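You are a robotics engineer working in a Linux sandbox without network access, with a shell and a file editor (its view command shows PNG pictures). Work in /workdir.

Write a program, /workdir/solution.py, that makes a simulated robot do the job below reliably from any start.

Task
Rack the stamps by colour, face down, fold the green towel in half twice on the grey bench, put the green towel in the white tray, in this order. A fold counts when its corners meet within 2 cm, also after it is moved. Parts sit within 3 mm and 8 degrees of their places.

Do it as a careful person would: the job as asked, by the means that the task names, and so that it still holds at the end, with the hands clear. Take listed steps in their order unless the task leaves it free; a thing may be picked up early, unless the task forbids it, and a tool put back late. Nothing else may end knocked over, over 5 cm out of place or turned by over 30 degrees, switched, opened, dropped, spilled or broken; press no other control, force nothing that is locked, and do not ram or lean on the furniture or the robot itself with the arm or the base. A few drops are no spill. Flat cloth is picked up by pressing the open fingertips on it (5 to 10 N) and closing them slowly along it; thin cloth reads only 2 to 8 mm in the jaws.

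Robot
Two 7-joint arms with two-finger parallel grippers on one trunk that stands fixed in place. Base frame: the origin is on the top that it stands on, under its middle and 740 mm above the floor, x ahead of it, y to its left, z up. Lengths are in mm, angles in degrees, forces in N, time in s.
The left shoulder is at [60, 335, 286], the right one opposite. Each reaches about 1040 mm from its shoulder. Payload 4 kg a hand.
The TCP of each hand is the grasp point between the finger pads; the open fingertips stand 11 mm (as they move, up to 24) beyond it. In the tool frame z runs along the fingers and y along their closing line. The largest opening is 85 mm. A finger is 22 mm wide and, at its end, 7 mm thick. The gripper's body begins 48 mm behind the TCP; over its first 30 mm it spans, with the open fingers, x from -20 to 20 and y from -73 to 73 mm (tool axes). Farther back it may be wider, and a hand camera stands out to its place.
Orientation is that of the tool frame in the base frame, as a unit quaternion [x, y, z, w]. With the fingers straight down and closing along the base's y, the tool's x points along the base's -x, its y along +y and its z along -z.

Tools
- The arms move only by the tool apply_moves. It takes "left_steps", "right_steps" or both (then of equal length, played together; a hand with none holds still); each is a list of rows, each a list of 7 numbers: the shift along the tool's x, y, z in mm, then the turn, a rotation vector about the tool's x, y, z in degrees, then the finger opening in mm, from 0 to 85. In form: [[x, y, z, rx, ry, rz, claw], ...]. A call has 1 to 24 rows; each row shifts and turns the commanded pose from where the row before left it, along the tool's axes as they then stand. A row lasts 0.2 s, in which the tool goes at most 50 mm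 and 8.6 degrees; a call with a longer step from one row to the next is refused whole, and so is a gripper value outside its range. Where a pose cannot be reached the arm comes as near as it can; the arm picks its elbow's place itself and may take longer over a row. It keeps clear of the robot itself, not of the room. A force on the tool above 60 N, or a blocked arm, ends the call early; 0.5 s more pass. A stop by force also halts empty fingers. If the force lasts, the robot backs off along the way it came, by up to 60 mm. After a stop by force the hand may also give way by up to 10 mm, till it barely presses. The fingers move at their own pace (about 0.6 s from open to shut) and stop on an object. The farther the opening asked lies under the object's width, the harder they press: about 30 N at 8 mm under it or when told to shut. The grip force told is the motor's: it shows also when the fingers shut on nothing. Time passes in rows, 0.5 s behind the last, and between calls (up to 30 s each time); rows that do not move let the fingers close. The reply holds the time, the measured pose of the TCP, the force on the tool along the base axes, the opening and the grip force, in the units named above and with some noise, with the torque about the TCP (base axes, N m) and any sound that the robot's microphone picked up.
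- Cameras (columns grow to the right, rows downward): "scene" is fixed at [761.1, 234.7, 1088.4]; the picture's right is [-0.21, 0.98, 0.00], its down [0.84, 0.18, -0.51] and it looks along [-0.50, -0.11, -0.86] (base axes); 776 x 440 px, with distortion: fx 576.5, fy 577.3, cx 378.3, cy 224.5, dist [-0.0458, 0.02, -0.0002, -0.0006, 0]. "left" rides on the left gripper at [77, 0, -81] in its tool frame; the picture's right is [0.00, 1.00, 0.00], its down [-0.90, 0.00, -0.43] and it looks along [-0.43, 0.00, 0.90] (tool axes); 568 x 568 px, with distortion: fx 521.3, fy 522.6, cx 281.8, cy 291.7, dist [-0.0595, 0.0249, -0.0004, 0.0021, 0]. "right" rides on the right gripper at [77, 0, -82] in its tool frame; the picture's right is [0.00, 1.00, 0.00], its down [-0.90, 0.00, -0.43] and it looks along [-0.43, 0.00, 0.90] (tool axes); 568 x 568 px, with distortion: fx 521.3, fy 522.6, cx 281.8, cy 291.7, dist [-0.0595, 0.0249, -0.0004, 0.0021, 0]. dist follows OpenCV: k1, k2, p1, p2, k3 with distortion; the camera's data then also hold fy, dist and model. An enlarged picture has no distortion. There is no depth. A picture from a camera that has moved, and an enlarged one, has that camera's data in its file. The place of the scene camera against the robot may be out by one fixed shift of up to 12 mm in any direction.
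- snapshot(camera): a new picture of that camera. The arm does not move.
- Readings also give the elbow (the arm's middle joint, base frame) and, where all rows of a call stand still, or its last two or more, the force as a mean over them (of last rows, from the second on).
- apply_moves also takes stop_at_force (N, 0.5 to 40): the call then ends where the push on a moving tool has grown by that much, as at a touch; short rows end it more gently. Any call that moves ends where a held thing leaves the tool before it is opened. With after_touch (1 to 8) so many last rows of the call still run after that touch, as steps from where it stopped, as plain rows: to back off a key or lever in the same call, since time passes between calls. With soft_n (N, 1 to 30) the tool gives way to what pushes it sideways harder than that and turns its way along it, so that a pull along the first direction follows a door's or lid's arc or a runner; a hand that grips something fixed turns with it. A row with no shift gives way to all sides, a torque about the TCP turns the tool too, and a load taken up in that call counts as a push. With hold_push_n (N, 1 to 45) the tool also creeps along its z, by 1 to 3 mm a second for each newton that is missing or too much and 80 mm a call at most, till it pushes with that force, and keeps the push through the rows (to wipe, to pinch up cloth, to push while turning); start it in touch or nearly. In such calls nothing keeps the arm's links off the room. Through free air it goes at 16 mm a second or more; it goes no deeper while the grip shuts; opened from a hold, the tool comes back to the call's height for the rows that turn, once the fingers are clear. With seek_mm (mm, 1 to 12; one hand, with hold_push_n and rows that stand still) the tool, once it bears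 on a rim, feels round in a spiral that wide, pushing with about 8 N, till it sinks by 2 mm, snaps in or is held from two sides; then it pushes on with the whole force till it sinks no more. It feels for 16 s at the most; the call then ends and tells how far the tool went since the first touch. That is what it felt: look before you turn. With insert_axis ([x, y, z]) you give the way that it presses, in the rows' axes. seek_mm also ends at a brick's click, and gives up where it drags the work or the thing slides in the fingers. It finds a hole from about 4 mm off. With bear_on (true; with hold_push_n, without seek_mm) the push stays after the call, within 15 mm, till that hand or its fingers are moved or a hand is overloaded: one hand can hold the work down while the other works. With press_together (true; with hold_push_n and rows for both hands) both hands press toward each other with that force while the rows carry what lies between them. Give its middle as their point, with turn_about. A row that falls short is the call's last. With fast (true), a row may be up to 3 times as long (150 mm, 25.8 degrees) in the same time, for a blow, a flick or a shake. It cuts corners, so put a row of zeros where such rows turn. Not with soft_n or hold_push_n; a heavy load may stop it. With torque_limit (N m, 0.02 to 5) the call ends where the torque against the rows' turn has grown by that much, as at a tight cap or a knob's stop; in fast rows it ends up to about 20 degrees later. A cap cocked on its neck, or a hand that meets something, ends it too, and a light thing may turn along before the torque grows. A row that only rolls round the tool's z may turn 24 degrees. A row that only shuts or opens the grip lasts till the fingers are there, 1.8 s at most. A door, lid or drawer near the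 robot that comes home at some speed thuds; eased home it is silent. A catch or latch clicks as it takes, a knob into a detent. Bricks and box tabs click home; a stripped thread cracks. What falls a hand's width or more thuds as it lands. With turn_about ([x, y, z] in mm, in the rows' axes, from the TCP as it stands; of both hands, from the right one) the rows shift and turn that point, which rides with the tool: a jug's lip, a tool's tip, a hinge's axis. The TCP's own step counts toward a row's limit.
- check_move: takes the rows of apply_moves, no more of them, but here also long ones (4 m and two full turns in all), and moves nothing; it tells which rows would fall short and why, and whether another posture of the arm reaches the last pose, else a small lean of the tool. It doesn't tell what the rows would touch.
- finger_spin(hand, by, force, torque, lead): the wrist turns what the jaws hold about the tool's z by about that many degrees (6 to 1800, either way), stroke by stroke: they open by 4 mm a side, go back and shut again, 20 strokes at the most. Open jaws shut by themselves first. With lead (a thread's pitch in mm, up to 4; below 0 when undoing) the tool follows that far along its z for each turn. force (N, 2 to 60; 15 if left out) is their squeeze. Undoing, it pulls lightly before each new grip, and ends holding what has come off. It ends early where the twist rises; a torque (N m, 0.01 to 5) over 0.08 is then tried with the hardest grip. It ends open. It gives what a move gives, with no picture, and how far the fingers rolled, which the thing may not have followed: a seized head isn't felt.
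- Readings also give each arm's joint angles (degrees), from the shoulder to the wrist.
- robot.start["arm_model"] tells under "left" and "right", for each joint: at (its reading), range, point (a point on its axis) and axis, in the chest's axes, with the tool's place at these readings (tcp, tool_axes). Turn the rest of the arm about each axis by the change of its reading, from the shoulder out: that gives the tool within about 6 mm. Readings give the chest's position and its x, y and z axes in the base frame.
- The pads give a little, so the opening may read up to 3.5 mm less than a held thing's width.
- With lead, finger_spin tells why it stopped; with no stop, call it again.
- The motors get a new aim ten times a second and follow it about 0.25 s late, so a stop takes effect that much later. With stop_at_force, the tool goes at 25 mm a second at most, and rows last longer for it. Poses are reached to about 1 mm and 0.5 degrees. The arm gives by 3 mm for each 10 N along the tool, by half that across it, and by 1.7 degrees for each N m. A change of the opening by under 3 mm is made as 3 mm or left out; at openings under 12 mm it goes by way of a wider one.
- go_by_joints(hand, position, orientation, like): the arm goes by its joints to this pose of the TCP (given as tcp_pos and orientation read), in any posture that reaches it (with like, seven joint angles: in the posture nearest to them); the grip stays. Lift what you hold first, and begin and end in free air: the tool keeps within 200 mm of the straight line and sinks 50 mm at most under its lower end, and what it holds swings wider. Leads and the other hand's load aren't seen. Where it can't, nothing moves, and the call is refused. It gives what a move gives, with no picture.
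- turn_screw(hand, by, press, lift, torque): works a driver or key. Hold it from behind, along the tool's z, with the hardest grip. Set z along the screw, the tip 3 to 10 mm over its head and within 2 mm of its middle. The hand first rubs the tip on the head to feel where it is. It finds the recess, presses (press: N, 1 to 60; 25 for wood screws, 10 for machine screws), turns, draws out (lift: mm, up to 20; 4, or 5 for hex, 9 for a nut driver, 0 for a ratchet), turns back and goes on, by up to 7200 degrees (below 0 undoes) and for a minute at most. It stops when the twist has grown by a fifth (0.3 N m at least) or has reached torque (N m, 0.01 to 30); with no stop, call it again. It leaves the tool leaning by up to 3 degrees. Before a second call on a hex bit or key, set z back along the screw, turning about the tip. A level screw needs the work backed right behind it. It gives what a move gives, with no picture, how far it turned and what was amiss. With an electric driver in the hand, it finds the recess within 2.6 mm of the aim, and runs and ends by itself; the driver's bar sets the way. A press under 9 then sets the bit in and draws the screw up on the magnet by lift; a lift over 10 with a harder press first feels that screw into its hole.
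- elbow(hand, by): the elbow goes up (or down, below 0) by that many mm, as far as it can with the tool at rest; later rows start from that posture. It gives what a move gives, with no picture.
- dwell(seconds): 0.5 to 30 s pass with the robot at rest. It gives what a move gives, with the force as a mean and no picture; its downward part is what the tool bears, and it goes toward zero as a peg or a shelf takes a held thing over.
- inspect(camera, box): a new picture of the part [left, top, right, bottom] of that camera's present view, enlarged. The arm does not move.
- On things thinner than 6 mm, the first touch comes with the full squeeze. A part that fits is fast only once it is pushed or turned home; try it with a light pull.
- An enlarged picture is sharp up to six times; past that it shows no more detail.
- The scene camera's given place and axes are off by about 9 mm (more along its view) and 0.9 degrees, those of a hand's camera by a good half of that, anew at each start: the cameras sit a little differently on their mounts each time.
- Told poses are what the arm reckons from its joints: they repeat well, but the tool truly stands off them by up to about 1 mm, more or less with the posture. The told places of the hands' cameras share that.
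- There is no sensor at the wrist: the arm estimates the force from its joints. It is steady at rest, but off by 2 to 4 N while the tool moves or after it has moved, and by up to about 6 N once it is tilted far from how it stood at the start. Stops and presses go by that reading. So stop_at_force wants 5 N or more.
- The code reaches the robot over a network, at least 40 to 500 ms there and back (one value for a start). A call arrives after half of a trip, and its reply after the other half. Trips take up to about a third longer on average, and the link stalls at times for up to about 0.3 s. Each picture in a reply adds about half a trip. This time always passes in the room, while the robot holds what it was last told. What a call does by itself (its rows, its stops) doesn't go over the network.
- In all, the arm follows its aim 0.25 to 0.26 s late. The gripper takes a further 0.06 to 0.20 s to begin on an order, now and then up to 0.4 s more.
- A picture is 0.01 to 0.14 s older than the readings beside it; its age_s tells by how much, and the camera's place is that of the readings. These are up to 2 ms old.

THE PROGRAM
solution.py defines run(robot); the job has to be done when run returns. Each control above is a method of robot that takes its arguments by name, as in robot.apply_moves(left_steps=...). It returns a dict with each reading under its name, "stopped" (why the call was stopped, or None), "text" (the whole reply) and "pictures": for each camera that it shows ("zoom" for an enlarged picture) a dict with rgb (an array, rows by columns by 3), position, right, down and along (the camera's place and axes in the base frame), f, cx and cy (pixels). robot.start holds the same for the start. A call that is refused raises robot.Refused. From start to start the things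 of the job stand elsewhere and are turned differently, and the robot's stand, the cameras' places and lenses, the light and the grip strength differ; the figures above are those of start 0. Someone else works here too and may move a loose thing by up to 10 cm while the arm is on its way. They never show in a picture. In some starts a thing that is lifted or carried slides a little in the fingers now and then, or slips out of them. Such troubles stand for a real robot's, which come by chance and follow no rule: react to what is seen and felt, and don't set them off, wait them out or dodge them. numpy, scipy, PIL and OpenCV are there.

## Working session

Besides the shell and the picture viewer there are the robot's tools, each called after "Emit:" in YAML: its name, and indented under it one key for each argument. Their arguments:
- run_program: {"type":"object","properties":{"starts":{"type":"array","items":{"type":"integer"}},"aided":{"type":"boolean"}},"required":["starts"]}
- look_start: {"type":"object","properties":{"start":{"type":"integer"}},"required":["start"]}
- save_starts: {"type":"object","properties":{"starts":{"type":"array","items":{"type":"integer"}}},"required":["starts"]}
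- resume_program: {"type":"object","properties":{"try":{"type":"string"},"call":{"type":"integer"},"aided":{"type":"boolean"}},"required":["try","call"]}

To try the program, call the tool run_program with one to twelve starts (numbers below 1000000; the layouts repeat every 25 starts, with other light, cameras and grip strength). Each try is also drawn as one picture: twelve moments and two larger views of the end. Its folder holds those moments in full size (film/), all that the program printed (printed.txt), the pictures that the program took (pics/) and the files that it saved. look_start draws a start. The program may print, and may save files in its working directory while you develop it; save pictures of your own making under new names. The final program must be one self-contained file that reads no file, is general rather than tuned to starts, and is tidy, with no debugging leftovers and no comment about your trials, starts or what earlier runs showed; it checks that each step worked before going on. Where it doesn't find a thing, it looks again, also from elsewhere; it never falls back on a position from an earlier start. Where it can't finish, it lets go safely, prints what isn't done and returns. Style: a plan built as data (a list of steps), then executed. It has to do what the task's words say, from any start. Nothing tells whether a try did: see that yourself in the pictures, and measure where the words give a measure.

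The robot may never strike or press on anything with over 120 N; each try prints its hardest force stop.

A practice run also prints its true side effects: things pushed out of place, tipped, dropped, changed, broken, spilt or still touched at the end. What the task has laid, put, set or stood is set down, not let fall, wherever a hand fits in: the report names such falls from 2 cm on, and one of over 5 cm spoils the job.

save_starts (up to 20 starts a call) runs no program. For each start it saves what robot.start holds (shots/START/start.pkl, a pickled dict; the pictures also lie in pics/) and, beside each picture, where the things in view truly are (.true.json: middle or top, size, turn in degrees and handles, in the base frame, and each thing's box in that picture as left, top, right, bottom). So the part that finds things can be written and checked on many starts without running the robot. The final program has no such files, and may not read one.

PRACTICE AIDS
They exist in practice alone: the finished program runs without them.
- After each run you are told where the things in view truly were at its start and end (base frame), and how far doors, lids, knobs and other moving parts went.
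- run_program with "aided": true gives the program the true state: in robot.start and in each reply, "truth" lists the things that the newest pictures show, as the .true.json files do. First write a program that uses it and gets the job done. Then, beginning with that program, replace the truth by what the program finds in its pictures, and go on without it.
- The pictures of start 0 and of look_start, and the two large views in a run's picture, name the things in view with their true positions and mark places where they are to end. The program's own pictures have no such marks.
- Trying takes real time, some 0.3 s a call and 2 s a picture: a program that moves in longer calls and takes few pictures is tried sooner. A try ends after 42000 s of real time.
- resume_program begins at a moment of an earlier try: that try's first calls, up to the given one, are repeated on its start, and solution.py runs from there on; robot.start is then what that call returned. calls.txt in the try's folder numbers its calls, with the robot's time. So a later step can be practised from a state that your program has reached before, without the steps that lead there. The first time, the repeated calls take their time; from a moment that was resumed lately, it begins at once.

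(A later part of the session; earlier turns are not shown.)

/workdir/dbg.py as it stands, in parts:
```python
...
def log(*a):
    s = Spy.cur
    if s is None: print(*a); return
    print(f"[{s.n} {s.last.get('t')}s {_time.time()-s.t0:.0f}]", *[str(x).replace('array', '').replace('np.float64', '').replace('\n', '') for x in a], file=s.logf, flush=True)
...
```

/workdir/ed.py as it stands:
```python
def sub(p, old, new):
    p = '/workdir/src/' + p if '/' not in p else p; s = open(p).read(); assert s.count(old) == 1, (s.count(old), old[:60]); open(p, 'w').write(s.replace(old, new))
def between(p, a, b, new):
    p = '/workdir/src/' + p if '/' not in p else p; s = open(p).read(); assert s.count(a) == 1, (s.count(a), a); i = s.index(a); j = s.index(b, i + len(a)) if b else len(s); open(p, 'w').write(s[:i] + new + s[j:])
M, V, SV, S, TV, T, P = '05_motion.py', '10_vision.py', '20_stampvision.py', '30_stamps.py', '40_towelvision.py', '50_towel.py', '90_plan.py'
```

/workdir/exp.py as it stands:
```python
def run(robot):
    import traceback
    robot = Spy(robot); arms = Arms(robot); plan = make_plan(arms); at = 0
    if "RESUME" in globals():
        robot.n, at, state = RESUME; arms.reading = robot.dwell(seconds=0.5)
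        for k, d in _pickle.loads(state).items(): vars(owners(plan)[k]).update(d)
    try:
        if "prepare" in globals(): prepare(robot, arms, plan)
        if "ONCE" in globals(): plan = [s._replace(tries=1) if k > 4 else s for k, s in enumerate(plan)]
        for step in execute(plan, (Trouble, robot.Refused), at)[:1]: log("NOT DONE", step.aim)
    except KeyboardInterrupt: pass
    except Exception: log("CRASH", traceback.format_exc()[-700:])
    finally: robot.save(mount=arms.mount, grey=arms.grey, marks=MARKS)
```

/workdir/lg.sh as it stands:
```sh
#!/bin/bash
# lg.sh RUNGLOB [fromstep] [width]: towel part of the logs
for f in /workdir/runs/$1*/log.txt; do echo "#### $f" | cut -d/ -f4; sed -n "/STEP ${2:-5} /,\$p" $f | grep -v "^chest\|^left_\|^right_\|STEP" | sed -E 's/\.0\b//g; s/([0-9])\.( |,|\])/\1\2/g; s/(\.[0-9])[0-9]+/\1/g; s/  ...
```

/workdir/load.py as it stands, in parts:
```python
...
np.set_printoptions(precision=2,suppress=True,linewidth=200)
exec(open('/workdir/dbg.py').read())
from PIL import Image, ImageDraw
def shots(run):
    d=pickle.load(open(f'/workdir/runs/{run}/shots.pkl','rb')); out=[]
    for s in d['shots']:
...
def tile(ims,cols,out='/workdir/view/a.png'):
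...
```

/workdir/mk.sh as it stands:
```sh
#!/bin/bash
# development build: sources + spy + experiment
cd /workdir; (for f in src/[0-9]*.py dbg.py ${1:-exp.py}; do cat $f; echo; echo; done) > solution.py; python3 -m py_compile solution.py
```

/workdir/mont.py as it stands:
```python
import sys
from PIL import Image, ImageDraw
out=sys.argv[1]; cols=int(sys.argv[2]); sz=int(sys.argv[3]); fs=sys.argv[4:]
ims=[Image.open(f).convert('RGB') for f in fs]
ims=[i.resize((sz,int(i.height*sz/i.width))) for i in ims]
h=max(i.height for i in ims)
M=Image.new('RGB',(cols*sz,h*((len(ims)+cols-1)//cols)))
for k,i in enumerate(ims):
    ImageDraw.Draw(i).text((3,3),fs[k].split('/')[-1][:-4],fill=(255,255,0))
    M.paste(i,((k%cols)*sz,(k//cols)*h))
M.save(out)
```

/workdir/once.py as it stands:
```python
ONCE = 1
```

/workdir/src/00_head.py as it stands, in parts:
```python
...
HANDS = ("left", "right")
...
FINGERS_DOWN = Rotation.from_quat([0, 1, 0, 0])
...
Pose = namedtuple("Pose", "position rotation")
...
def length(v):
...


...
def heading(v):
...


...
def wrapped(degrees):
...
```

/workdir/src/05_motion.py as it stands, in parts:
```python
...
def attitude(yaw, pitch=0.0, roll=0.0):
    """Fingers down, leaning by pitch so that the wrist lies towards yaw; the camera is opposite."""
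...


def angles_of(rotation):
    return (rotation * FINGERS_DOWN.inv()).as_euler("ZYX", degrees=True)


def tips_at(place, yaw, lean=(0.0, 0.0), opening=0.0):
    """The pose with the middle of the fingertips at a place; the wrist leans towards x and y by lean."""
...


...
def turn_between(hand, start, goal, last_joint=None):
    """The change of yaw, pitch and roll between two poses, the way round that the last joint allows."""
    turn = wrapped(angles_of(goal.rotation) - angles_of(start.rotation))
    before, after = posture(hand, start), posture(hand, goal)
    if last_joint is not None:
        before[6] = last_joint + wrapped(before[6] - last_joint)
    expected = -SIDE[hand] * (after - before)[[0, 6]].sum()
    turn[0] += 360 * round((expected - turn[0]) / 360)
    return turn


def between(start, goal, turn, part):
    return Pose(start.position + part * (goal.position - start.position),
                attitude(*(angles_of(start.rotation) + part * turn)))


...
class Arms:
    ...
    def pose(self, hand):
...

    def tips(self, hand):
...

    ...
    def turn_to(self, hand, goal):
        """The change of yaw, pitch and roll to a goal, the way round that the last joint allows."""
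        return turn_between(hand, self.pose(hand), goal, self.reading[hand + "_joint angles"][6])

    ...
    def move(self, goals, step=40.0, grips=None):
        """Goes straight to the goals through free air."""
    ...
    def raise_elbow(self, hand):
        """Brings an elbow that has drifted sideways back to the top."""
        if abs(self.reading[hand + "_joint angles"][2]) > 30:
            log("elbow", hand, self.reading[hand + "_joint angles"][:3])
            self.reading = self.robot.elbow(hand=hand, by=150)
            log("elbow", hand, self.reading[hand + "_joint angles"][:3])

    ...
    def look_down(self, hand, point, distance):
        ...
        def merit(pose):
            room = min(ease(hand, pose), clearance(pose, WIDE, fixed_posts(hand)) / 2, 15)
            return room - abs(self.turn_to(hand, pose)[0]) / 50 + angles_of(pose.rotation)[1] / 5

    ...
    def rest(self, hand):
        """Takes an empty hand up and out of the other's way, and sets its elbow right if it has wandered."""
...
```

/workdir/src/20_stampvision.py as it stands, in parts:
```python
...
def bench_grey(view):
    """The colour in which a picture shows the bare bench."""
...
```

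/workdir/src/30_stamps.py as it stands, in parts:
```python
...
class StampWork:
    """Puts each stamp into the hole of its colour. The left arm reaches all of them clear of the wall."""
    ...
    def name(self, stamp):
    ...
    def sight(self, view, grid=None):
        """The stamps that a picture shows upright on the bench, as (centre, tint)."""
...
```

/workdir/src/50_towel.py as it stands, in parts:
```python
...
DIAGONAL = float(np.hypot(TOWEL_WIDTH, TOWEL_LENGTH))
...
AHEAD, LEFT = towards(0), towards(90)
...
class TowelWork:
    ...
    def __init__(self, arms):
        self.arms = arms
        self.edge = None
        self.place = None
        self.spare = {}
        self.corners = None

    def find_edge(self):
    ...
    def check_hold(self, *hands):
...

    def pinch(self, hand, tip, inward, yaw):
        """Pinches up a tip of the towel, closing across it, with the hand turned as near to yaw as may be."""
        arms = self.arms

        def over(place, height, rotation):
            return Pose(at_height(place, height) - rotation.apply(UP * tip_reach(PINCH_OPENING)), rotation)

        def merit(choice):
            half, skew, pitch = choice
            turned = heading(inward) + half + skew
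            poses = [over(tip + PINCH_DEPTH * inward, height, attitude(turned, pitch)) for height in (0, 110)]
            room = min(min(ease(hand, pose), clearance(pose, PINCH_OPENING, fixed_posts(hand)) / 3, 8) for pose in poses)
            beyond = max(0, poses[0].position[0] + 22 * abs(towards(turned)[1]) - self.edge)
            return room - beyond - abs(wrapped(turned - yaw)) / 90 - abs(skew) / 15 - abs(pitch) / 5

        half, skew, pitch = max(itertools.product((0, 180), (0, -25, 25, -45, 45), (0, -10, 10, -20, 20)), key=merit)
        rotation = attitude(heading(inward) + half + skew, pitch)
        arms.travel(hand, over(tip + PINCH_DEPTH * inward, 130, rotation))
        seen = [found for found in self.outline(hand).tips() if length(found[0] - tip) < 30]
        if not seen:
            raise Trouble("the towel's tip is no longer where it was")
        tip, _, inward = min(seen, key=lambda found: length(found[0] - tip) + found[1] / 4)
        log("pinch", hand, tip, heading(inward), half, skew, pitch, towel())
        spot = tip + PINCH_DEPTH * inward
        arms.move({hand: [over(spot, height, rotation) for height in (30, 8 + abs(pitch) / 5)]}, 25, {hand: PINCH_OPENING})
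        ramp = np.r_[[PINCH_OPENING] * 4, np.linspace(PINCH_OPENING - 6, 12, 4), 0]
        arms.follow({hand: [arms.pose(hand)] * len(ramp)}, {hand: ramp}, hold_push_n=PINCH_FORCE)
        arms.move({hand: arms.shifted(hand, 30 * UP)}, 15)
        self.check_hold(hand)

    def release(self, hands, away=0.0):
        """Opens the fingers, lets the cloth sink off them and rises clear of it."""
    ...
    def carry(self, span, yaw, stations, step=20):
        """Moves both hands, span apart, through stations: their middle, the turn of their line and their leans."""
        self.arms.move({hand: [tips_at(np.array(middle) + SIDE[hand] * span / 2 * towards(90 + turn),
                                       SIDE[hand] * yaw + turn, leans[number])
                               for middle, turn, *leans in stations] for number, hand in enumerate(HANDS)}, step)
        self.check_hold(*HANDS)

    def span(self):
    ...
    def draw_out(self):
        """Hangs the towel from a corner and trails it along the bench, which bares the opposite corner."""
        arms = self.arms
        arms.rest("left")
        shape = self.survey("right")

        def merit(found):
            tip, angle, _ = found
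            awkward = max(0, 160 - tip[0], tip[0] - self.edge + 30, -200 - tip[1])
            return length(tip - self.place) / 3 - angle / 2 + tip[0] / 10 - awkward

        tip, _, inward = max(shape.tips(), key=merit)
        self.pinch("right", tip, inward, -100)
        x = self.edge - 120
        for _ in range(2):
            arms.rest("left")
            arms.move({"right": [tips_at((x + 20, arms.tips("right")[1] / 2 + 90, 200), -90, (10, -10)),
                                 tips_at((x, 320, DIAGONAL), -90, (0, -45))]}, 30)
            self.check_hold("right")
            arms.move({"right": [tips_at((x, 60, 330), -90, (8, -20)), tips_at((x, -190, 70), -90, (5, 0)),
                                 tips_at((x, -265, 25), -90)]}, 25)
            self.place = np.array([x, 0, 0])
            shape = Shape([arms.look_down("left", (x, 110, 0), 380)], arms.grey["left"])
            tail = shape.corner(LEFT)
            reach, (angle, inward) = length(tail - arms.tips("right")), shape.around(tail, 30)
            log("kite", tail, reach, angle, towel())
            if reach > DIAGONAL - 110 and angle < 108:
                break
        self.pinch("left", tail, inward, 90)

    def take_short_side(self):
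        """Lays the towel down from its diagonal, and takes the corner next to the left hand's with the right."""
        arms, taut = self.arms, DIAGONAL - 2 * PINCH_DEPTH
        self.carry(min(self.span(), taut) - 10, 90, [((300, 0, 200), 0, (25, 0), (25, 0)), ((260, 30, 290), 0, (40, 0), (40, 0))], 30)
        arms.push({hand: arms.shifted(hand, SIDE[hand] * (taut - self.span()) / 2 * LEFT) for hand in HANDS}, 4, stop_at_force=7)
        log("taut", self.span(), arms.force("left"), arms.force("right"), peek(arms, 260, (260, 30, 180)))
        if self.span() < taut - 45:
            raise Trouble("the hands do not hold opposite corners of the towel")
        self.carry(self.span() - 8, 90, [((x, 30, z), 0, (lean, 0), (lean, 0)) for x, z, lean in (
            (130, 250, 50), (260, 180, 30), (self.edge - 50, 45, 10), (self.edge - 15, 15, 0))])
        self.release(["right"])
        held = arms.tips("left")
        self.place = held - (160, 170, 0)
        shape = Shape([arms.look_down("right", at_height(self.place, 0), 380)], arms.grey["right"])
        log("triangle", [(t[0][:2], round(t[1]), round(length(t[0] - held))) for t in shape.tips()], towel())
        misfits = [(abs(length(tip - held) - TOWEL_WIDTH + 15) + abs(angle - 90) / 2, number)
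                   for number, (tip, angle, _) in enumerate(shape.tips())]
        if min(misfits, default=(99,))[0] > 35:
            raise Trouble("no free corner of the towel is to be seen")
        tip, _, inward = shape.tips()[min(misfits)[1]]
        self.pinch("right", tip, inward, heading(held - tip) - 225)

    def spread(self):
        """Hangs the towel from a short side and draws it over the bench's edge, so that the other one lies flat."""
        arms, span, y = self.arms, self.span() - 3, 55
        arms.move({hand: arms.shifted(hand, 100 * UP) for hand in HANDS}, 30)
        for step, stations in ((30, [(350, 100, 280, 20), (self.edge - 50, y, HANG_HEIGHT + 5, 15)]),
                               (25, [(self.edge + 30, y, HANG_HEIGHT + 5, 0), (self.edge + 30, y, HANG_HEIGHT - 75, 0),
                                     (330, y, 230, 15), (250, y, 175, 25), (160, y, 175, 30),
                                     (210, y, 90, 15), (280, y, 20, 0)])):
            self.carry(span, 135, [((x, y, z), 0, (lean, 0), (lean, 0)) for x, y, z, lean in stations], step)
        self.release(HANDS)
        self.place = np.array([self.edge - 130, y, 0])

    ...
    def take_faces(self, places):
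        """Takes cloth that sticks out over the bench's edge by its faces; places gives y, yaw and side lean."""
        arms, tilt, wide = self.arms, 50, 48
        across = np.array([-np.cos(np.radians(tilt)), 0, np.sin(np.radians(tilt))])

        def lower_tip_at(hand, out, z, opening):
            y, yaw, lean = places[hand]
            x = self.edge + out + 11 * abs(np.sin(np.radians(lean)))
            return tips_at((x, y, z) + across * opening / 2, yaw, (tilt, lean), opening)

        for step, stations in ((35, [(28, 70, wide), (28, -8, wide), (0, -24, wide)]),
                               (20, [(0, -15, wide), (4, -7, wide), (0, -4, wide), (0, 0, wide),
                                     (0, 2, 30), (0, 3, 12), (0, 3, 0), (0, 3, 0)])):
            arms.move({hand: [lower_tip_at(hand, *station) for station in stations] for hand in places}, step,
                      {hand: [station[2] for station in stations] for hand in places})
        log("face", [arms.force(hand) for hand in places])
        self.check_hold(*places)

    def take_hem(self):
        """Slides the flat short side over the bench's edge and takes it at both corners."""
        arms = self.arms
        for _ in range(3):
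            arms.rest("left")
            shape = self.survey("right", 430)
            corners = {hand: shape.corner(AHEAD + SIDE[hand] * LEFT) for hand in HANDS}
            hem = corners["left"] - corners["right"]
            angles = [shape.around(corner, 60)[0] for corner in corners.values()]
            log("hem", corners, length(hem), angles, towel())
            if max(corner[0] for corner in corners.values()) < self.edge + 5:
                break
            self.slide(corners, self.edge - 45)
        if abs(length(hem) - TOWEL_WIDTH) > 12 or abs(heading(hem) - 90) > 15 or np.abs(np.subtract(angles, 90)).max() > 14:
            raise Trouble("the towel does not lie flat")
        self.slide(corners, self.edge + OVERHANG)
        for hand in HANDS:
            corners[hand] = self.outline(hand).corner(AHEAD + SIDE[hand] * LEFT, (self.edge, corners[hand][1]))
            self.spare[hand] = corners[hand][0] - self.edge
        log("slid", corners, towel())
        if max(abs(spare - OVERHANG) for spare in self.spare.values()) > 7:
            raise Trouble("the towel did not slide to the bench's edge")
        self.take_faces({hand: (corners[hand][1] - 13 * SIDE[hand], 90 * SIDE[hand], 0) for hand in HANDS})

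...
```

Emit:
run_program:
  starts: [115,116,117,118]
  aided: true

```text
start 115: the program ran to its end; ended at 390 s after 214 calls; force stops 0; side effects: clay towel is still touched; picture: runs/025_start115/film.png
truly, at the start (base frame, mm): red clay stamp middle [283.0, -9.0, 25.0], turned -23.0 degrees; orange clay stamp middle [226.0, -230.0, 25.0], turned 119.0 degrees; yellow clay stamp middle [268.0, -311.0, 25.0], turned 6.0 degrees; green clay stamp middle [243.0, -69.0, 25.0], turned 113.0 degrees; blue clay stamp middle [218.0, -139.0, 25.0], turned -168.0 degrees; purple clay stamp middle [359.0, -152.0, 25.0], turned 55.0 degrees; pink clay stamp middle [409.0, -131.0, 25.0], turned 70.0 degrees; white clay stamp middle [407.0, -176.0, 25.0], turned -153.0 degrees; black clay stamp middle [325.0, -48.0, 25.0], turned 3.0 degrees; green towel middle [161.0, 199.0, 23.0], its own corners [[286.0, 245.0, 6.0], [169.0, 243.0, 1.0], [57.0, 271.0, 5.0], [109.0, 70.0, 1.0]], 26% lying open; towel tray top [250.0, 510.0, 4.0], turned 90.0 degrees
truly, at the end (base frame, mm): green clay stamp middle [140.0, -214.0, 33.0], turned -142.0 degrees; pink clay stamp middle [184.0, -213.0, 33.0], turned 71.0 degrees; white clay stamp middle [184.0, -169.0, 33.0], turned -153.0 degrees; green towel middle [252.0, -9.0, 256.0], its own corners [[265.0, -168.0, 297.0], [272.0, -75.0, 113.0], [266.0, 263.0, 296.0], [245.0, 30.0, 127.0]], 15% lying open; grey bench top [100.0, 150.0, 0.0], turned 90.0 degrees; towel tray top [250.0, 510.0, 4.0], turned 90.0 degrees; white tray middle [250.0, 510.0, 15.0], turned 90.0 degrees

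start 116: the program ran to its end; ended at 389 s after 208 calls; force stops 0; side effects: clay towel is still touched; picture: runs/025_start116/film.png
truly, at the start (base frame, mm): red clay stamp middle [316.0, -28.0, 25.0], turned -74.0 degrees; orange clay stamp middle [303.0, -355.0, 25.0], turned -172.0 degrees; yellow clay stamp middle [405.0, -93.0, 25.0], turned 117.0 degrees; green clay stamp middle [223.0, -42.0, 25.0], turned -82.0 degrees; blue clay stamp middle [276.0, -136.0, 25.0], turned -15.0 degrees; purple clay stamp middle [378.0, -177.0, 25.0], turned 110.0 degrees; pink clay stamp middle [343.0, -308.0, 25.0], turned -135.0 degrees; white clay stamp middle [191.0, -300.0, 25.0], turned 89.0 degrees; black clay stamp middle [317.0, -101.0, 25.0], turned -81.0 degrees; green towel middle [175.0, 174.0, 21.0], its own corners [[259.0, 277.0, 1.0], [177.0, 217.0, 1.0], [30.0, 185.0, 12.0], [186.0, 86.0, 1.0]], 25% lying open; towel tray top [250.0, 510.0, 4.0], turned 90.0 degrees
truly, at the end (base frame, mm): red clay stamp middle [97.0, -213.0, 33.0], turned -14.0 degrees; orange clay stamp middle [97.0, -169.0, 33.0], turned -178.0 degrees; yellow clay stamp middle [96.0, -126.0, 33.0], turned 117.0 degrees; green clay stamp middle [140.0, -213.0, 33.0], turned -111.0 degrees; blue clay stamp middle [140.0, -170.0, 33.0], turned 0.0 degrees; pink clay stamp middle [184.0, -213.0, 33.0], turned 150.0 degrees; green towel middle [275.0, -3.0, 250.0], its own corners [[258.0, -177.0, 290.0], [295.0, -66.0, 108.0], [269.0, 271.0, 298.0], [275.0, 46.0, 112.0]], 15% lying open; towel tray top [250.0, 510.0, 4.0], turned 90.0 degrees; white tray middle [250.0, 510.0, 15.0], turned 90.0 degrees

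start 117: the program ran to its end; ended at 789 s after 335 calls; force stops 0; side effects: none; picture: runs/025_start117/film.png
truly, at the start (base frame, mm): red clay stamp middle [338.0, -52.0, 25.0], turned 16.0 degrees; orange clay stamp middle [176.0, -295.0, 25.0], turned -108.0 degrees; yellow clay stamp middle [336.0, -246.0, 25.0], turned 160.0 degrees; green clay stamp middle [222.0, 15.0, 25.0], turned 88.0 degrees; blue clay stamp middle [381.0, -101.0, 25.0], turned 72.0 degrees; purple clay stamp middle [220.0, -213.0, 25.0], turned 91.0 degrees; pink clay stamp middle [402.0, -274.0, 25.0], turned 95.0 degrees; white clay stamp middle [310.0, -374.0, 25.0], turned -58.0 degrees; black clay stamp middle [282.0, -140.0, 25.0], turned 61.0 degrees; green towel middle [209.0, 184.0, 18.0], its own corners [[318.0, 251.0, 1.0], [208.0, 225.0, 1.0], [61.0, 228.0, 9.0], [128.0, 68.0, 1.0]], 28% lying open; towel tray top [250.0, 510.0, 4.0], turned 90.0 degrees
truly, at the end (base frame, mm): red clay stamp middle [96.0, -213.0, 33.0], turned -29.0 degrees; orange clay stamp middle [97.0, -170.0, 33.0], turned -109.0 degrees; yellow clay stamp middle [96.0, -126.0, 33.0], turned 160.0 degrees; green clay stamp middle [140.0, -214.0, 33.0], turned 103.0 degrees; blue clay stamp middle [140.0, -170.0, 33.0], turned 72.0 degrees; purple clay stamp middle [140.0, -127.0, 33.0], turned 91.0 degrees; pink clay stamp middle [262.0, -164.0, 11.0], turned 162.0 degrees; white clay stamp middle [184.0, -170.0, 33.0], turned -163.0 degrees; black clay stamp middle [184.0, -126.0, 33.0], turned 76.0 degrees; green towel middle [209.0, 184.0, 18.0], its own corners [[318.0, 251.0, 1.0], [208.0, 225.0, 1.0], [61.0, 228.0, 9.0], [128.0, 68.0, 1.0]], 28%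 lying open; grey bench top [100.0, 150.0, 0.0], turned 90.0 degrees; towel tray top [250.0, 510.0, 4.0], turned 90.0 degrees
find the rack: the views of the rack do not agree
check the rack: not in the rack: pink stamp
rack the stamps by colour, face down: gone
check the rack: not in the rack: pink stamp
rack the stamps by colour, face down: gone
rack the stamps by colour, face down: gone
rack the stamps by colour, face down: gone
check the rack: not in the rack: pink stamp
rack the stamps by colour, face down: gone
rack the stamps by colour, face down: gone
check the rack: not in the rack: pink stamp

start 118: the program ran to its end; ended at 409 s after 204 calls; force stops 0; side effects: clay towel is still touched; picture: runs/025_start118/film.png
truly, at the start (base frame, mm): red clay stamp middle [265.0, -38.0, 25.0], turned -86.0 degrees; orange clay stamp middle [240.0, -220.0, 25.0], turned 74.0 degrees; yellow clay stamp middle [371.0, -77.0, 25.0], turned -107.0 degrees; green clay stamp middle [179.0, -42.0, 25.0], turned -139.0 degrees; blue clay stamp middle [220.0, -168.0, 25.0], turned -106.0 degrees; purple clay stamp middle [335.0, -133.0, 25.0], turned 101.0 degrees; pink clay stamp middle [292.0, -298.0, 25.0], turned 121.0 degrees; white clay stamp middle [196.0, -345.0, 25.0], turned -14.0 degrees; black clay stamp middle [274.0, -137.0, 25.0], turned -11.0 degrees; green towel middle [160.0, 160.0, 19.0], its own corners [[250.0, 249.0, 1.0], [161.0, 201.0, 1.0], [11.0, 178.0, 1.0], [166.0, 1.0, 1.0]], 30% lying open; towel tray top [250.0, 510.0, 4.0], turned 90.0 degrees
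truly, at the end (base frame, mm): red clay stamp middle [97.0, -214.0, 33.0], turned -130.0 degrees; orange clay stamp middle [96.0, -169.0, 33.0], turned 89.0 degrees; yellow clay stamp middle [96.0, -126.0, 33.0], turned -107.0 degrees; green clay stamp middle [141.0, -214.0, 33.0], turned -35.0 degrees; blue clay stamp middle [141.0, -170.0, 33.0], turned -106.0 degrees; purple clay stamp middle [141.0, -126.0, 33.0], turned 101.0 degrees; pink clay stamp middle [184.0, -214.0, 33.0], turned 75.0 degrees; white clay stamp middle [184.0, -170.0, 33.0], turned -73.0 degrees; black clay stamp middle [184.0, -125.0, 33.0], turned -11.0 degrees; green towel middle [265.0, 1.0, 229.0], its own corners [[269.0, -155.0, 301.0], [288.0, -68.0, 85.0], [267.0, 260.0, 299.0], [249.0, 61.0, 89.0]], 14% lying open; grey bench top [100.0, 150.0, 0.0], turned 90.0 degrees; towel tray top [250.0, 510.0, 4.0], turned 90.0 degrees; white tray middle [250.0, 510.0, 15.0], turned 90.0 degrees
```

```bash
cd /workdir; ./lg.sh 025 | grep -v " hold "
```

```text
025_start115
193 elbow right [36.1, 30, 33]
194 elbow right [29.9, 28.6, 23.2]
198 pinch right [284 241 0] -137.8 0 0 0 T[[286,245,6],[169,243,1],[57,271,5],[109,70,1]]
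206 kite [219.7 96.1 0 ] 380.4 97.9 T[[330,-245,36],[343,-70,17],[221,95,21],[379,-98,1]]
206 elbow left [-12.1, 20.3, -35.4]
207 elbow left [-2.2, 18.1, -21.6]
209 pinch left [218 105 0] -66.1 180 0 -10 T[[330,-245,36],[343,-70,17],[221,95,21],[379,-98,1]]
214 CRASH e(plan, (Trouble, robot.Refused), at)[:1]: log("NOT DONE", step.aim) ~~~~~~~^^^^^^^^^^^^^^^^^^^^^^^^^^^^^^^^^^^^ File "solution.py", line 1211, in execute step.action() ~~~~~~~~~~~^^ File "s
025_start116
180 elbow right [35.9, 29.8, 32.4]
181 elbow right [29.8, 28.4, 22.6]
186 pinch right [260 275 0] -104.0 0 0 0 T[[259,277,1],[177,217,1],[30,185,12],[186,86,1]]
194 kite [447.6 50.2 0 ] 338.1 89.7 T[[330,-253,25],[328,-83,19],[449,39,-32],[252,-91,1]]
201 kite [377.6 101.3 0 ] 371.7 90.7 T[[330,-253,24],[337,-81,4],[380,101,1],[267,-122,1]]
203 pinch left [379 100 0] -96.2 180 0 0 T[[330,-254,24],[337,-81,4],[380,101,1],[267,-122,1]]
208 CRASH e(plan, (Trouble, robot.Refused), at)[:1]: log("NOT DONE", step.aim) ~~~~~~~^^^^^^^^^^^^^^^^^^^^^^^^^^^^^^^^^^^^ File "solution.py", line 1211, in execute step.action() ~~~~~~~~~~~^^ File "s
025_start117
025_start118
183 elbow right [35.8, 30.3, 32.8]
184 elbow right [29, 28.9, 22.1]
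188 pinch right [250 247 0] -136.2 0 0 0 T[[250,249,1],[161,201,1],[11,178,1],[166,1,1]]
196 kite [376.5 109.3 0 ] 377.4 83.7 T[[329,-240,26],[356,-177,1],[377,107,1],[324,-109,1]]
196 elbow left [-9.8, 19.6, -32.7]
197 elbow left [7.6, 16.7, -9]
199 pinch left [376 106 0] -100.4 180 0 0 T[[329,-240,26],[356,-177,1],[377,107,1],[324,-109,1]]
204 [stop] stopped in row 12 (left hand): the force on the tool changed by as much as was asked; the commanded pose now l
204 CRASH e(plan, (Trouble, robot.Refused), at)[:1]: log("NOT DONE", step.aim) ~~~~~~~^^^^^^^^^^^^^^^^^^^^^^^^^^^^^^^^^^^^ File "solution.py", line 1211, in execute step.action() ~~~~~~~~~~~^^ File "s
```

```bash
cd /workdir; grep CRASH runs/025_start116/log.txt | rev | cut -c1-330 | rev; grep -n -A9 "== pink" runs/025_start117/log.txt | head -14 | cut -c1-420; grep "survey\|mount" runs/025_start117/log.txt | head -5 | cut -c1-200
```

```text
77:[163 304.4s 293] == pink stamp
78-[163 304.4s 293] grip (62.55, -10, 225, 135)
79-[165 308.5s 297] seen [ 2.03 -0.46  0.  ]
80-[168 313.9s 301] gripped 21.9 [ 0.1 -0.4  0.8] [-1.47  0.24  4.39] [-135.3    -9.85    0.42]
81-[176 325.3s 313] over [-0.34 -0.31  2.28] [134.5   -9.75   0.48] [ 0.3 -1.3  0.3]
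82-[177 326.8s 314]   [stop] stopped in row 4 (left hand): the force on the tool changed by as much as was asked; the commanded pose now li
83-[177 326.8s 314] down [-0.54  0.29 -0.12] [ 0.5 -0.9  0.4] stopped in row 4 (left hand): the force on the tool changed by as much as was asked; the commanded pose now lies on the row's line, as far along as the tool got
84-[178 334.0s 322] seek [-8.34  1.09 -0.72] [-1.8 -2.7  6.3] t: 334.0left_tcp_pos: [175.8, -213.5, 83.6]left_orientation: [0.922, -0.378, -0.081, -0.024]left_wrist_force: [-1.8, -2.7, 6.3]left_mean force: [1.05, -0.88, 7.14]left_torque: [0.11, 0.1, -0.17]left_grip_width: 21.9left_finger_force: 25.7left_joint angles: [73.1, 51.2, -3.2, 69.9, -3.5, 66.8
85-[180 336.7s 325] STEP 2 check the rack
86-[186 347.5s 337] TROUBLE check the rack not in the rack: pink stamp
--
93:[200 384.6s 390] == pink stamp
94-[200 384.6s 390] grip ((59.32805350458194), -10, 180, 135)
95-[203 397.1s 398] TROUBLE rack the stamps by colour, face down gone
[34 66.5s 60] mount [  2.75   1.89 -11.43  -0.18  -0.15  -0.01] holes [ 139.43 -169.58   30.12] ['black stamp', 'white stamp', 'blue stamp', 'green stamp', 'purple stamp', 'red stamp', 'orange stamp',
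[48 105.6s 113] survey [4, 3, 3, 4, 3, 3, 1, 2, 3] {'purple stamp': ([ 219.79, -211.63]), 'green stamp': ([221.24,  16.06]), 'blue stamp': ([ 379.24, -100.86]), 'yellow stamp': ([ 334.33, -244.68]), '
[200 384.6s 390] survey [1] {'pink stamp': ([ 205.21, -165.35])}
[215 431.3s 445] survey [] {}
[234 483.3s 511] survey [1] {'pink stamp': ([ 197.52, -153.2 ])}bash: rev: command not found
bash: rev: command not found
```

```bash
cd /workdir && grep CRASH runs/025_start116/log.txt | tail -c 300; ls runs/025_start116/film/; python3 mont.py view/a.png 4 480 runs/010_start13/pics/239_zoom.png runs/010_start13/pics/252_zoom.png runs/010_start13/pics/260_zoom.png $(ls runs/025_start116/pics/*scene.png | tail -1)
```

```text
                                     ~~~~^^^^^^^^^^^^^^^^^^^^^^^^^^^  File "solution.py", line 1270, in peek    r = arms.robot; v = View(r.start0["pictures"]["scene"]) if hasattr(r, "start0") else None                             ~~~~~~~~^^^^^^^^^^^^TypeError: 'function' object is not subscriptable
00_0s.png
01_30s.png
02_50s.png
03_73s.png
04_98s.png
05_124s.png
06_146s.png
07_184s.png
08_232s.png
09_288s.png
10_327s.png
11_389s.png
```

View /workdir/view/a.png

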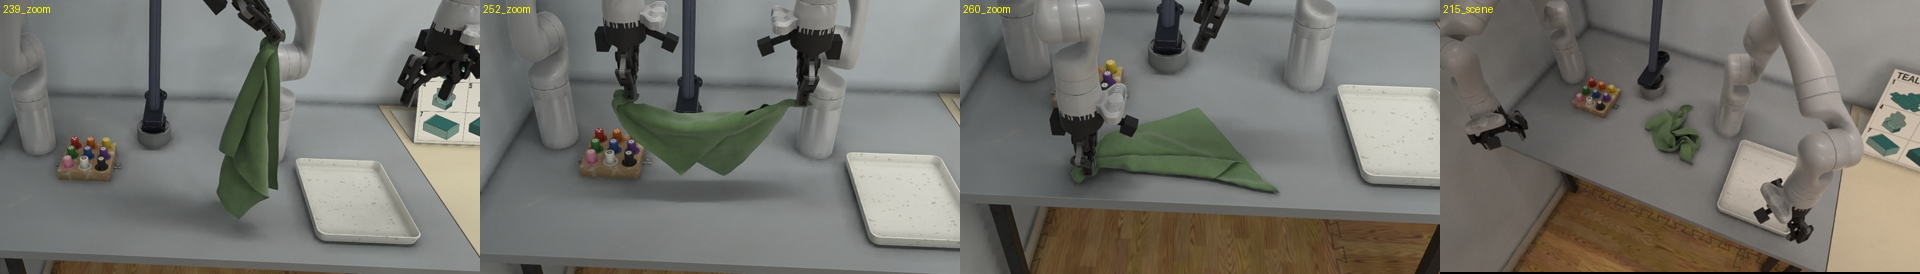

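```bash
cd /workdir && python3 - <<'EOF'
exec(open('/workdir/ed.py').read())
sub('/workdir/dbg.py','hasattr(r, "start0")','"start0" in vars(r)')
sub(T,'        self.spare = {}\n','        self.spare = {}\n        self.twist = {}\n')
sub(T,'''        rotation = attitude(heading(inward) + half + skew, pitch)
''','''        rotation, self.twist[hand] = attitude(heading(inward) + half + skew, pitch), half - 180
''')
sub(T,'SIDE[hand] * yaw + turn, leans','SIDE[hand] * yaw + turn + self.twist[hand], leans')
sub(T,'self.carry(span, 135,','self.carry(span, 110,')
sub(T,'''        log("face",''','''        self.twist = dict.fromkeys(HANDS, 0)
        log("face",''')
sub(T,'def pinch(self, hand, tip, inward, yaw):\n        """Pinches up a tip of the towel, closing across it, with the hand turned as near to yaw as may be."""','def pinch(self, hand, tip, inward):\n        """Pinches up a tip of the towel, closing across it, if may be with the camera on the cloth\'s side."""')
sub(T,' - abs(wrapped(turned - yaw)) / 90',' + half / 90')
sub(T,'self.pinch("right", tip, inward, -100)\n        x = self.edge - 120','self.pinch("right", tip, inward)\n        x, yaw = self.edge - 130, self.twist["right"] - 90')
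sub(T,'self.pinch("left", tail, inward, 90)','self.pinch("left", tail, inward)')
sub(T,'inward, heading(held - tip) - 225)','inward)')
between(T,'            arms.move({"right": [tips_at((x + 20','            self.place = np.array([x, 0, 0])','''            arms.move({"right": Pose(np.array([x + 20, arms.tips("right")[1] / 2 + 90, 220]), arms.pose("right").rotation)})
            arms.move({"right": tips_at((x, 310, DIAGONAL), yaw, (0, -45))}, 30)
            self.check_hold("right")
            arms.move({"right": [tips_at((x, 60, 330), yaw, (8, -20)), tips_at((x, -190, 70), yaw, (5, 0)),
                                 tips_at((x, -265, 25), yaw)]}, 25)
''')
sub(T,'(x, 110, 0), 380','(x, 140, 0), 380')
sub(T,'reach > DIAGONAL - 110','reach > DIAGONAL - 90')
sub(M,'''[2]) > 30:
            log("elbow", hand, self.reading[hand + "_joint angles"][:3])
''','''[2]) > 35:
''')
EOF
./mk.sh "once.py exp.py"
```

```text
(no output)
```

Emit:
run_program:
  starts: [115,116,118,119]
  aided: true

```text
start 115: the program ran to its end; ended at 422 s after 226 calls; force stops 0; side effects: none; picture: runs/026_start115/film.png
truly, at the start (base frame, mm): red clay stamp middle [283.0, -9.0, 25.0], turned -23.0 degrees; orange clay stamp middle [226.0, -230.0, 25.0], turned 119.0 degrees; yellow clay stamp middle [268.0, -311.0, 25.0], turned 6.0 degrees; green clay stamp middle [243.0, -69.0, 25.0], turned 113.0 degrees; blue clay stamp middle [218.0, -139.0, 25.0], turned -168.0 degrees; purple clay stamp middle [359.0, -152.0, 25.0], turned 55.0 degrees; pink clay stamp middle [409.0, -131.0, 25.0], turned 70.0 degrees; white clay stamp middle [407.0, -176.0, 25.0], turned -153.0 degrees; black clay stamp middle [325.0, -48.0, 25.0], turned 3.0 degrees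; green towel middle [161.0, 199.0, 23.0], its own corners [[286.0, 245.0, 6.0], [169.0, 243.0, 1.0], [57.0, 271.0, 5.0], [109.0, 70.0, 1.0]], 26% lying open; towel tray top [250.0, 510.0, 4.0], turned 90.0 degrees
truly, at the end (base frame, mm): red clay stamp middle [96.0, -214.0, 33.0], turned -68.0 degrees; orange clay stamp middle [95.0, -171.0, 33.0], turned 134.0 degrees; yellow clay stamp middle [96.0, -126.0, 33.0], turned -9.0 degrees; green clay stamp middle [140.0, -214.0, 33.0], turned -143.0 degrees; blue clay stamp middle [140.0, -170.0, 33.0], turned -168.0 degrees; purple clay stamp middle [140.0, -125.0, 33.0], turned 54.0 degrees; pink clay stamp middle [185.0, -214.0, 33.0], turned 70.0 degrees; white clay stamp middle [183.0, -170.0, 33.0], turned -146.0 degrees; black clay stamp middle [184.0, -125.0, 33.0], turned 18.0 degrees; green towel middle [377.0, 34.0, 3.0], its own corners [[463.0, -203.0, -6.0], [233.0, -32.0, 1.0], [420.0, 281.0, 3.0], [300.0, 77.0, 2.0]], 57% lying open; grey bench top [100.0, 150.0, 0.0], turned 90.0 degrees; towel tray top [250.0, 510.0, 4.0], turned 90.0 degrees; white tray middle [250.0, 510.0, 15.0], turned 90.0 degrees
take the towel by a short side: the towel's tip is no longer where it was

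start 116: the program ran to its end; ended at 344 s after 185 calls; force stops 0; side effects: none; picture: runs/026_start116/film.png
truly, at the start (base frame, mm): red clay stamp middle [316.0, -28.0, 25.0], turned -74.0 degrees; orange clay stamp middle [303.0, -355.0, 25.0], turned -172.0 degrees; yellow clay stamp middle [405.0, -93.0, 25.0], turned 117.0 degrees; green clay stamp middle [223.0, -42.0, 25.0], turned -82.0 degrees; blue clay stamp middle [276.0, -136.0, 25.0], turned -15.0 degrees; purple clay stamp middle [378.0, -177.0, 25.0], turned 110.0 degrees; pink clay stamp middle [343.0, -308.0, 25.0], turned -135.0 degrees; white clay stamp middle [191.0, -300.0, 25.0], turned 89.0 degrees; black clay stamp middle [317.0, -101.0, 25.0], turned -81.0 degrees; green towel middle [175.0, 174.0, 21.0], its own corners [[259.0, 277.0, 1.0], [177.0, 217.0, 1.0], [30.0, 185.0, 12.0], [186.0, 86.0, 1.0]], 25% lying open; towel tray top [250.0, 510.0, 4.0], turned 90.0 degrees
truly, at the end (base frame, mm): red clay stamp middle [97.0, -214.0, 33.0], turned -14.0 degrees; orange clay stamp middle [96.0, -171.0, 33.0], turned -178.0 degrees; yellow clay stamp middle [96.0, -126.0, 33.0], turned 125.0 degrees; green clay stamp middle [140.0, -213.0, 33.0], turned 38.0 degrees; blue clay stamp middle [140.0, -171.0, 33.0], turned 0.0 degrees; purple clay stamp middle [140.0, -126.0, 33.0], turned 110.0 degrees; pink clay stamp middle [184.0, -213.0, 33.0], turned 150.0 degrees; white clay stamp middle [185.0, -170.0, 33.0], turned 89.0 degrees; black clay stamp middle [184.0, -126.0, 33.0], turned -95.0 degrees; green towel middle [291.0, 211.0, 16.0], its own corners [[358.0, 237.0, 21.0], [315.0, 246.0, 1.0], [112.0, 206.0, 25.0], [332.0, 199.0, 1.0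]], 25% lying open; grey bench top [100.0, 150.0, 0.0], turned 90.0 degrees; white tray middle [250.0, 510.0, 15.0], turned 90.0 degrees
draw the towel out by a corner: the right hand did not get to [319. 293. 501.]

start 118: the program ran to its end; ended at 780 s after 320 calls; force stops 0; side effects: none; picture: runs/026_start118/film.png
truly, at the start (base frame, mm): red clay stamp middle [265.0, -38.0, 25.0], turned -86.0 degrees; orange clay stamp middle [240.0, -220.0, 25.0], turned 74.0 degrees; yellow clay stamp middle [371.0, -77.0, 25.0], turned -107.0 degrees; green clay stamp middle [179.0, -42.0, 25.0], turned -139.0 degrees; blue clay stamp middle [220.0, -168.0, 25.0], turned -106.0 degrees; purple clay stamp middle [335.0, -133.0, 25.0], turned 101.0 degrees; pink clay stamp middle [292.0, -298.0, 25.0], turned 121.0 degrees; white clay stamp middle [196.0, -345.0, 25.0], turned -14.0 degrees; black clay stamp middle [274.0, -137.0, 25.0], turned -11.0 degrees; green towel middle [160.0, 160.0, 19.0], its own corners [[250.0, 249.0, 1.0], [161.0, 201.0, 1.0], [11.0, 178.0, 1.0], [166.0, 1.0, 1.0]], 30% lying open; towel tray top [250.0, 510.0, 4.0], turned 90.0 degrees
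truly, at the end (base frame, mm): red clay stamp middle [96.0, -213.0, 33.0], turned -130.0 degrees; orange clay stamp middle [96.0, -169.0, 33.0], turned 89.0 degrees; yellow clay stamp middle [96.0, -125.0, 33.0], turned -107.0 degrees; green clay stamp middle [209.0, -320.0, 11.0], turned -89.0 degrees; blue clay stamp middle [140.0, -169.0, 33.0], turned -106.0 degrees; purple clay stamp middle [140.0, -127.0, 33.0], turned 101.0 degrees; pink clay stamp middle [185.0, -214.0, 33.0], turned 122.0 degrees; white clay stamp middle [141.0, -214.0, 33.0], turned -15.0 degrees; black clay stamp middle [184.0, -125.0, 33.0], turned -11.0 degrees; green towel middle [160.0, 160.0, 19.0], its own corners [[250.0, 249.0, 1.0], [161.0, 201.0, 1.0], [11.0, 178.0, 1.0], [166.0, 1.0, 1.0]], 30% lying open; towel tray top [250.0, 510.0, 4.0], turned 90.0 degrees
check the rack: not in the rack: green stamp
check the rack: not in the rack: green stamp
rack the stamps by colour, face down: gone
rack the stamps by colour, face down: gone
rack the stamps by colour, face down: gone
rack the stamps by colour, face down: gone
check the rack: not in the rack: green stamp
rack the stamps by colour, face down: gone
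check the rack: not in the rack: white stamp

start 119: the program ran to its end; ended at 384 s after 198 calls; force stops 0; side effects: none; picture: runs/026_start119/film.png
truly, at the start (base frame, mm): red clay stamp middle [283.0, 29.0, 25.0], turned 32.0 degrees; orange clay stamp middle [161.0, -307.0, 25.0], turned 65.0 degrees; yellow clay stamp middle [325.0, -60.0, 25.0], turned 92.0 degrees; green clay stamp middle [265.0, -22.0, 25.0], turned 91.0 degrees; blue clay stamp middle [228.0, -160.0, 25.0], turned -40.0 degrees; purple clay stamp middle [391.0, -76.0, 25.0], turned 120.0 degrees; pink clay stamp middle [401.0, -144.0, 25.0], turned 8.0 degrees; white clay stamp middle [377.0, -251.0, 25.0], turned -52.0 degrees; black clay stamp middle [380.0, -30.0, 25.0], turned 19.0 degrees; green towel middle [198.0, 180.0, 18.0], its own corners [[293.0, 256.0, 1.0], [191.0, 213.0, 1.0], [45.0, 202.0, 7.0], [142.0, 63.0, 1.0]], 24% lying open; grey bench top [100.0, 150.0, 0.0], turned 90.0 degrees; towel tray top [250.0, 510.0, 4.0], turned 90.0 degrees
truly, at the end (base frame, mm): red clay stamp middle [96.0, -215.0, 33.0], turned 77.0 degrees; orange clay stamp middle [96.0, -171.0, 33.0], turned 65.0 degrees; yellow clay stamp middle [95.0, -126.0, 33.0], turned 76.0 degrees; green clay stamp middle [139.0, -214.0, 33.0], turned -165.0 degrees; blue clay stamp middle [140.0, -170.0, 33.0], turned -41.0 degrees; purple clay stamp middle [140.0, -126.0, 33.0], turned 120.0 degrees; pink clay stamp middle [184.0, -214.0, 33.0], turned 8.0 degrees; white clay stamp middle [185.0, -170.0, 33.0], turned -37.0 degrees; black clay stamp middle [184.0, -125.0, 33.0], turned 19.0 degrees; green towel middle [272.0, 221.0, 16.0], its own corners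 [[333.0, 247.0, 24.0], [346.0, 230.0, 1.0], [98.0, 161.0, 17.0], [277.0, 248.0, 1.0]], 27% lying open; grey bench top [100.0, 150.0, 0.0], turned 90.0 degrees; towel tray top [250.0, 510.0, 4.0], turned 90.0 degrees; white tray middle [250.0, 510.0, 15.0], turned 90.0 degrees
draw the towel out by a corner: the right hand did not get to [320. 293. 501.]
```

```bash
cd /workdir; ./lg.sh 026 5 230 | grep -v " hold \| elbow "
```

```text
026_start115
187 pinch right [287 242 0] -146.9 180 0 0 T[[286,245,6],[169,243,1],[57,271,5],[109,70,1]]
191 [ease] right 8 20 [332 245 346] [55 58 0 9 -22 115 90]
196 kite [362.9 135.4 0 ] 404.6 167.6 T[[320,-286,35],[326,-81,1],[400,131,1],[238,-27,1]]
204 kite [394.6 160.4 0 ] 432.6 97.1 T[[317,-285,34],[350,-79,6],[402,158,2],[301,-33,1]]
206 pinch left [398 162 0] -125.4 180 0 0 T[[317,-285,34],[350,-79,6],[402,158,2],[301,-33,1]]
213 taut 442.5 [-0.7 -3.4 0.4] [-1.3 3.3 0.8] T[[266,-211,296],[286,-46,83],[261,266,291],[263,80,97]]
219 triangle [(([234, -32]), 109, 344), (([261, 50]), 137, 264), (([279, 130]), 140, 196)] T[[401,-199,2],[233,-31,1],[436,262,17],[302,77,1]]
221 TROUBLE take the towel by a short side the towel's tip is no longer where it was
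226 NOT DONE take the towel by a short side
026_start116
176 pinch right [264 274 0] -123.7 180 0 0 T[[259,277,1],[177,217,1],[30,185,12],[186,86,1]]
179 [ease] right 4 5 [339 218 220] [63 46 0 52 0 82 166]
180 [ease] right 5 23 [334 237 292] [60 65 0 0 -10 123 128]
181 [333.1 235.1 285.5] [59.7, 63.2, -12.8, 6.3, 3.4, 118.1, 130.9] 
181 TROUBLE draw the towel out by a corner the right hand did not get to [319 293 501]
181 [ease] right 0 11 [333 235 286] [60 63 0 7 -9 118 132]
185 NOT DONE draw the towel out by a corner
026_start118
026_start119
189 pinch right [303 250 0] -150.0 180 0 0 T[[293,256,1],[191,213,1],[45,202,7],[142,63,1]]
193 [ease] right 7 20 [332 244 332] [56 63 0 0 -20 121 96]
194 [333.4 238.6 313.8] [56.7, 62.2, -21.7, 4.5, 4.9, 118.4, 104.5] 
194 TROUBLE draw the towel out by a corner the right hand did not get to [320 293 501]
194 [ease] right 0 12 [333 239 314] [58 61 0 6 -16 118 106]
198 NOT DONE draw the towel out by a corner
```

```bash
cd /workdir && python3 - <<'EOF'
exec(open('/workdir/ed.py').read())
sub(M,'''def angles_of(rotation):
    return (rotation * FINGERS_DOWN.inv()).as_euler("ZYX", degrees=True)''','''def angles_of(rotation):
    """A hand's yaw, and its leans about the base's x and y."""
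    return (rotation * FINGERS_DOWN.inv()).as_euler("zxy", degrees=True)''')
sub(M,'attitude(*(angles_of(start.rotation) + part * turn)))','Rotation.from_euler("zxy", angles_of(start.rotation) + part * turn, degrees=True) * FINGERS_DOWN)')
sub(M,'"""The change of yaw, pitch and roll between','"""The change of yaw and leans between')
sub(M,'''        """The change of yaw, pitch and roll to a goal, the way round that the last joint allows."""\n''','')
sub(M,'+ angles_of(pose.rotation)[1] / 5','+ length(angles_of(pose.rotation)[1:]) / 5')
between(T,'        self.carry(self.span() - 8, 90,','        self.release(["right"])','''        self.carry(self.span() - 8, 90, [((x, 30, z), turn, (lean, 0), (lean, 0)) for x, z, turn, lean in (
            (self.edge + 50, 260, 0, 0), (self.edge + 50, 140, 0, 0), (self.edge - 130, 115, 4, 20), (self.edge - 225, 20, 7, 25))])
''')
sub(T,'self.release(["right"])','self.release(["right"], 10 * AHEAD)')
sub(T,'held - (160, 170, 0)','held + (160, -170, 0)')
sub(T,'x, yaw = self.edge - 130,','x, yaw = self.edge - 145,')
sub(T,'''        for _ in range(2):
            arms.rest("left")
            arms.move({"right": Pose''','''        for _ in range(3):
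            arms.rest("left")
            arms.move({"right": Pose''')
sub(T,'tips_at((x, 310, DIAGONAL), yaw','tips_at((x, 320, DIAGONAL - 10), yaw')
sub(T,'tips_at((x, 60, 330), yaw, (8, -20)), tips_at((x, -190, 70), yaw, (5, 0))','tips_at((x, 110, 390), yaw, (10, -20)), tips_at((x, -210, 70), yaw, (12, 0))')
sub(T,'tips_at((x, -265, 25), yaw)]','tips_at((x, -275, 25), yaw, (10, 0))]')
EOF
grep "survey\|mount\|== \|seek" runs/026_start118/log.txt | head -13 | cut -c1-520; cat > /tmp/t.py <<'EOF'
exec(open('/workdir/load.py').read())
d,V=shots('026_start118'); st=pickle.loads(d['marks'][1][2])['StampWork']; w=StampWork(None); vars(w).update(st)
print([(w.name(i),s) for i,s in enumerate(w.shades) if w.name(i)[:2] in('wh','gr')])
W=[v for v in V if v.tag==1][:6]
for v in W: print(bench_grey(v),[(c[:2].round(),s) for c,s in w.sight(v) if min(length(c[:2]-(196,-345)),length(c[:2]-(179,-42)))<10])
tile([Image.fromarray(v.rgb.astype('uint8')).resize((320,320)) for v in W],6)
EOF
python3 /tmp/t.py | sed 's/array//g'
```

```text
[16 33.0s 32] mount [-6.49 -1.99  4.67  0.52 -0.24 -0.14] holes [ 139.74 -169.5    29.92] ['black stamp', 'green stamp', 'blue stamp', 'red stamp', 'white stamp', 'purple stamp', 'orange stamp', 'pink stamp', 'yellow stamp']
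[30 72.2s 87] survey [3, 3, 2, 4, 5, 4, 2, 2, 2, 1] {'yellow stamp': ([371.47, -76.64]), 'blue stamp': ([ 219.57, -167.74]), 'green stamp': ([179.3, -42. ]), 'orange stamp': ([ 239.1 , -219.37]), 'purple stamp': ([ 335.04, -132.7 ]), 'red stamp': ([264.81, -37.59]), 'black stamp': ([ 273.39, -136.34]), 'white stamp': ([ 195.  , -345.14]), 'pink stamp': ([ 291.64, -297.51])}
[30 72.2s 87] == blue stamp
[45 103.2s 115] == orange stamp
[58 125.2s 138] == green stamp
[73 165.5s 183] seek [ 0.66 -1.8  -2.53] [-0.3  1.8  6.3] t: 165.5left_tcp_pos: [142.4, -213.2, 81.9]left_orientation: [0.864, 0.497, -0.073, 0.038]left_wrist_force: [-0.3, 1.8, 6.3]left_mean force: [-2.56, -1.07, 7.59]left_torque: [-0.04, -0.03, -0.08]left_grip_width: 22.0left_finger_force: 27.5left_joint angles: [94.2, 43.8, 27.7, 91.4, -36.1, 47
[75 168.5s 186] == black stamp
[87 192.0s 207] == red stamp
[103 218.7s 233] == white stamp
[120 254.0s 266] == pink stamp
[136 281.1s 293] == purple stamp
[152 306.4s 317] == yellow stamp
[187 383.7s 410] survey [] {}
[('green stamp', ([-0.37,  0.15, -0.35])), ('white stamp', ([0.19, 0.15, 0.12]))]
[128.59 132.12 132.3 ] [(([179., -42.]), ([-0.32,  0.18, -0.3 ]))]
[116.22 120.42 120.91] [(([ 195., -345.]), ([0.14, 0.1 , 0.05]))]
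[101.5  105.19 106.01] [(([ 195., -345.]), ([0.2 , 0.15, 0.1 ]))]
[129.76 133.99 134.38] []
[140.85 145.06 145.14] []
[121.59 125.5  125.  ] [(([180., -42.]), ([-0.31,  0.19, -0.3 ]))]
```

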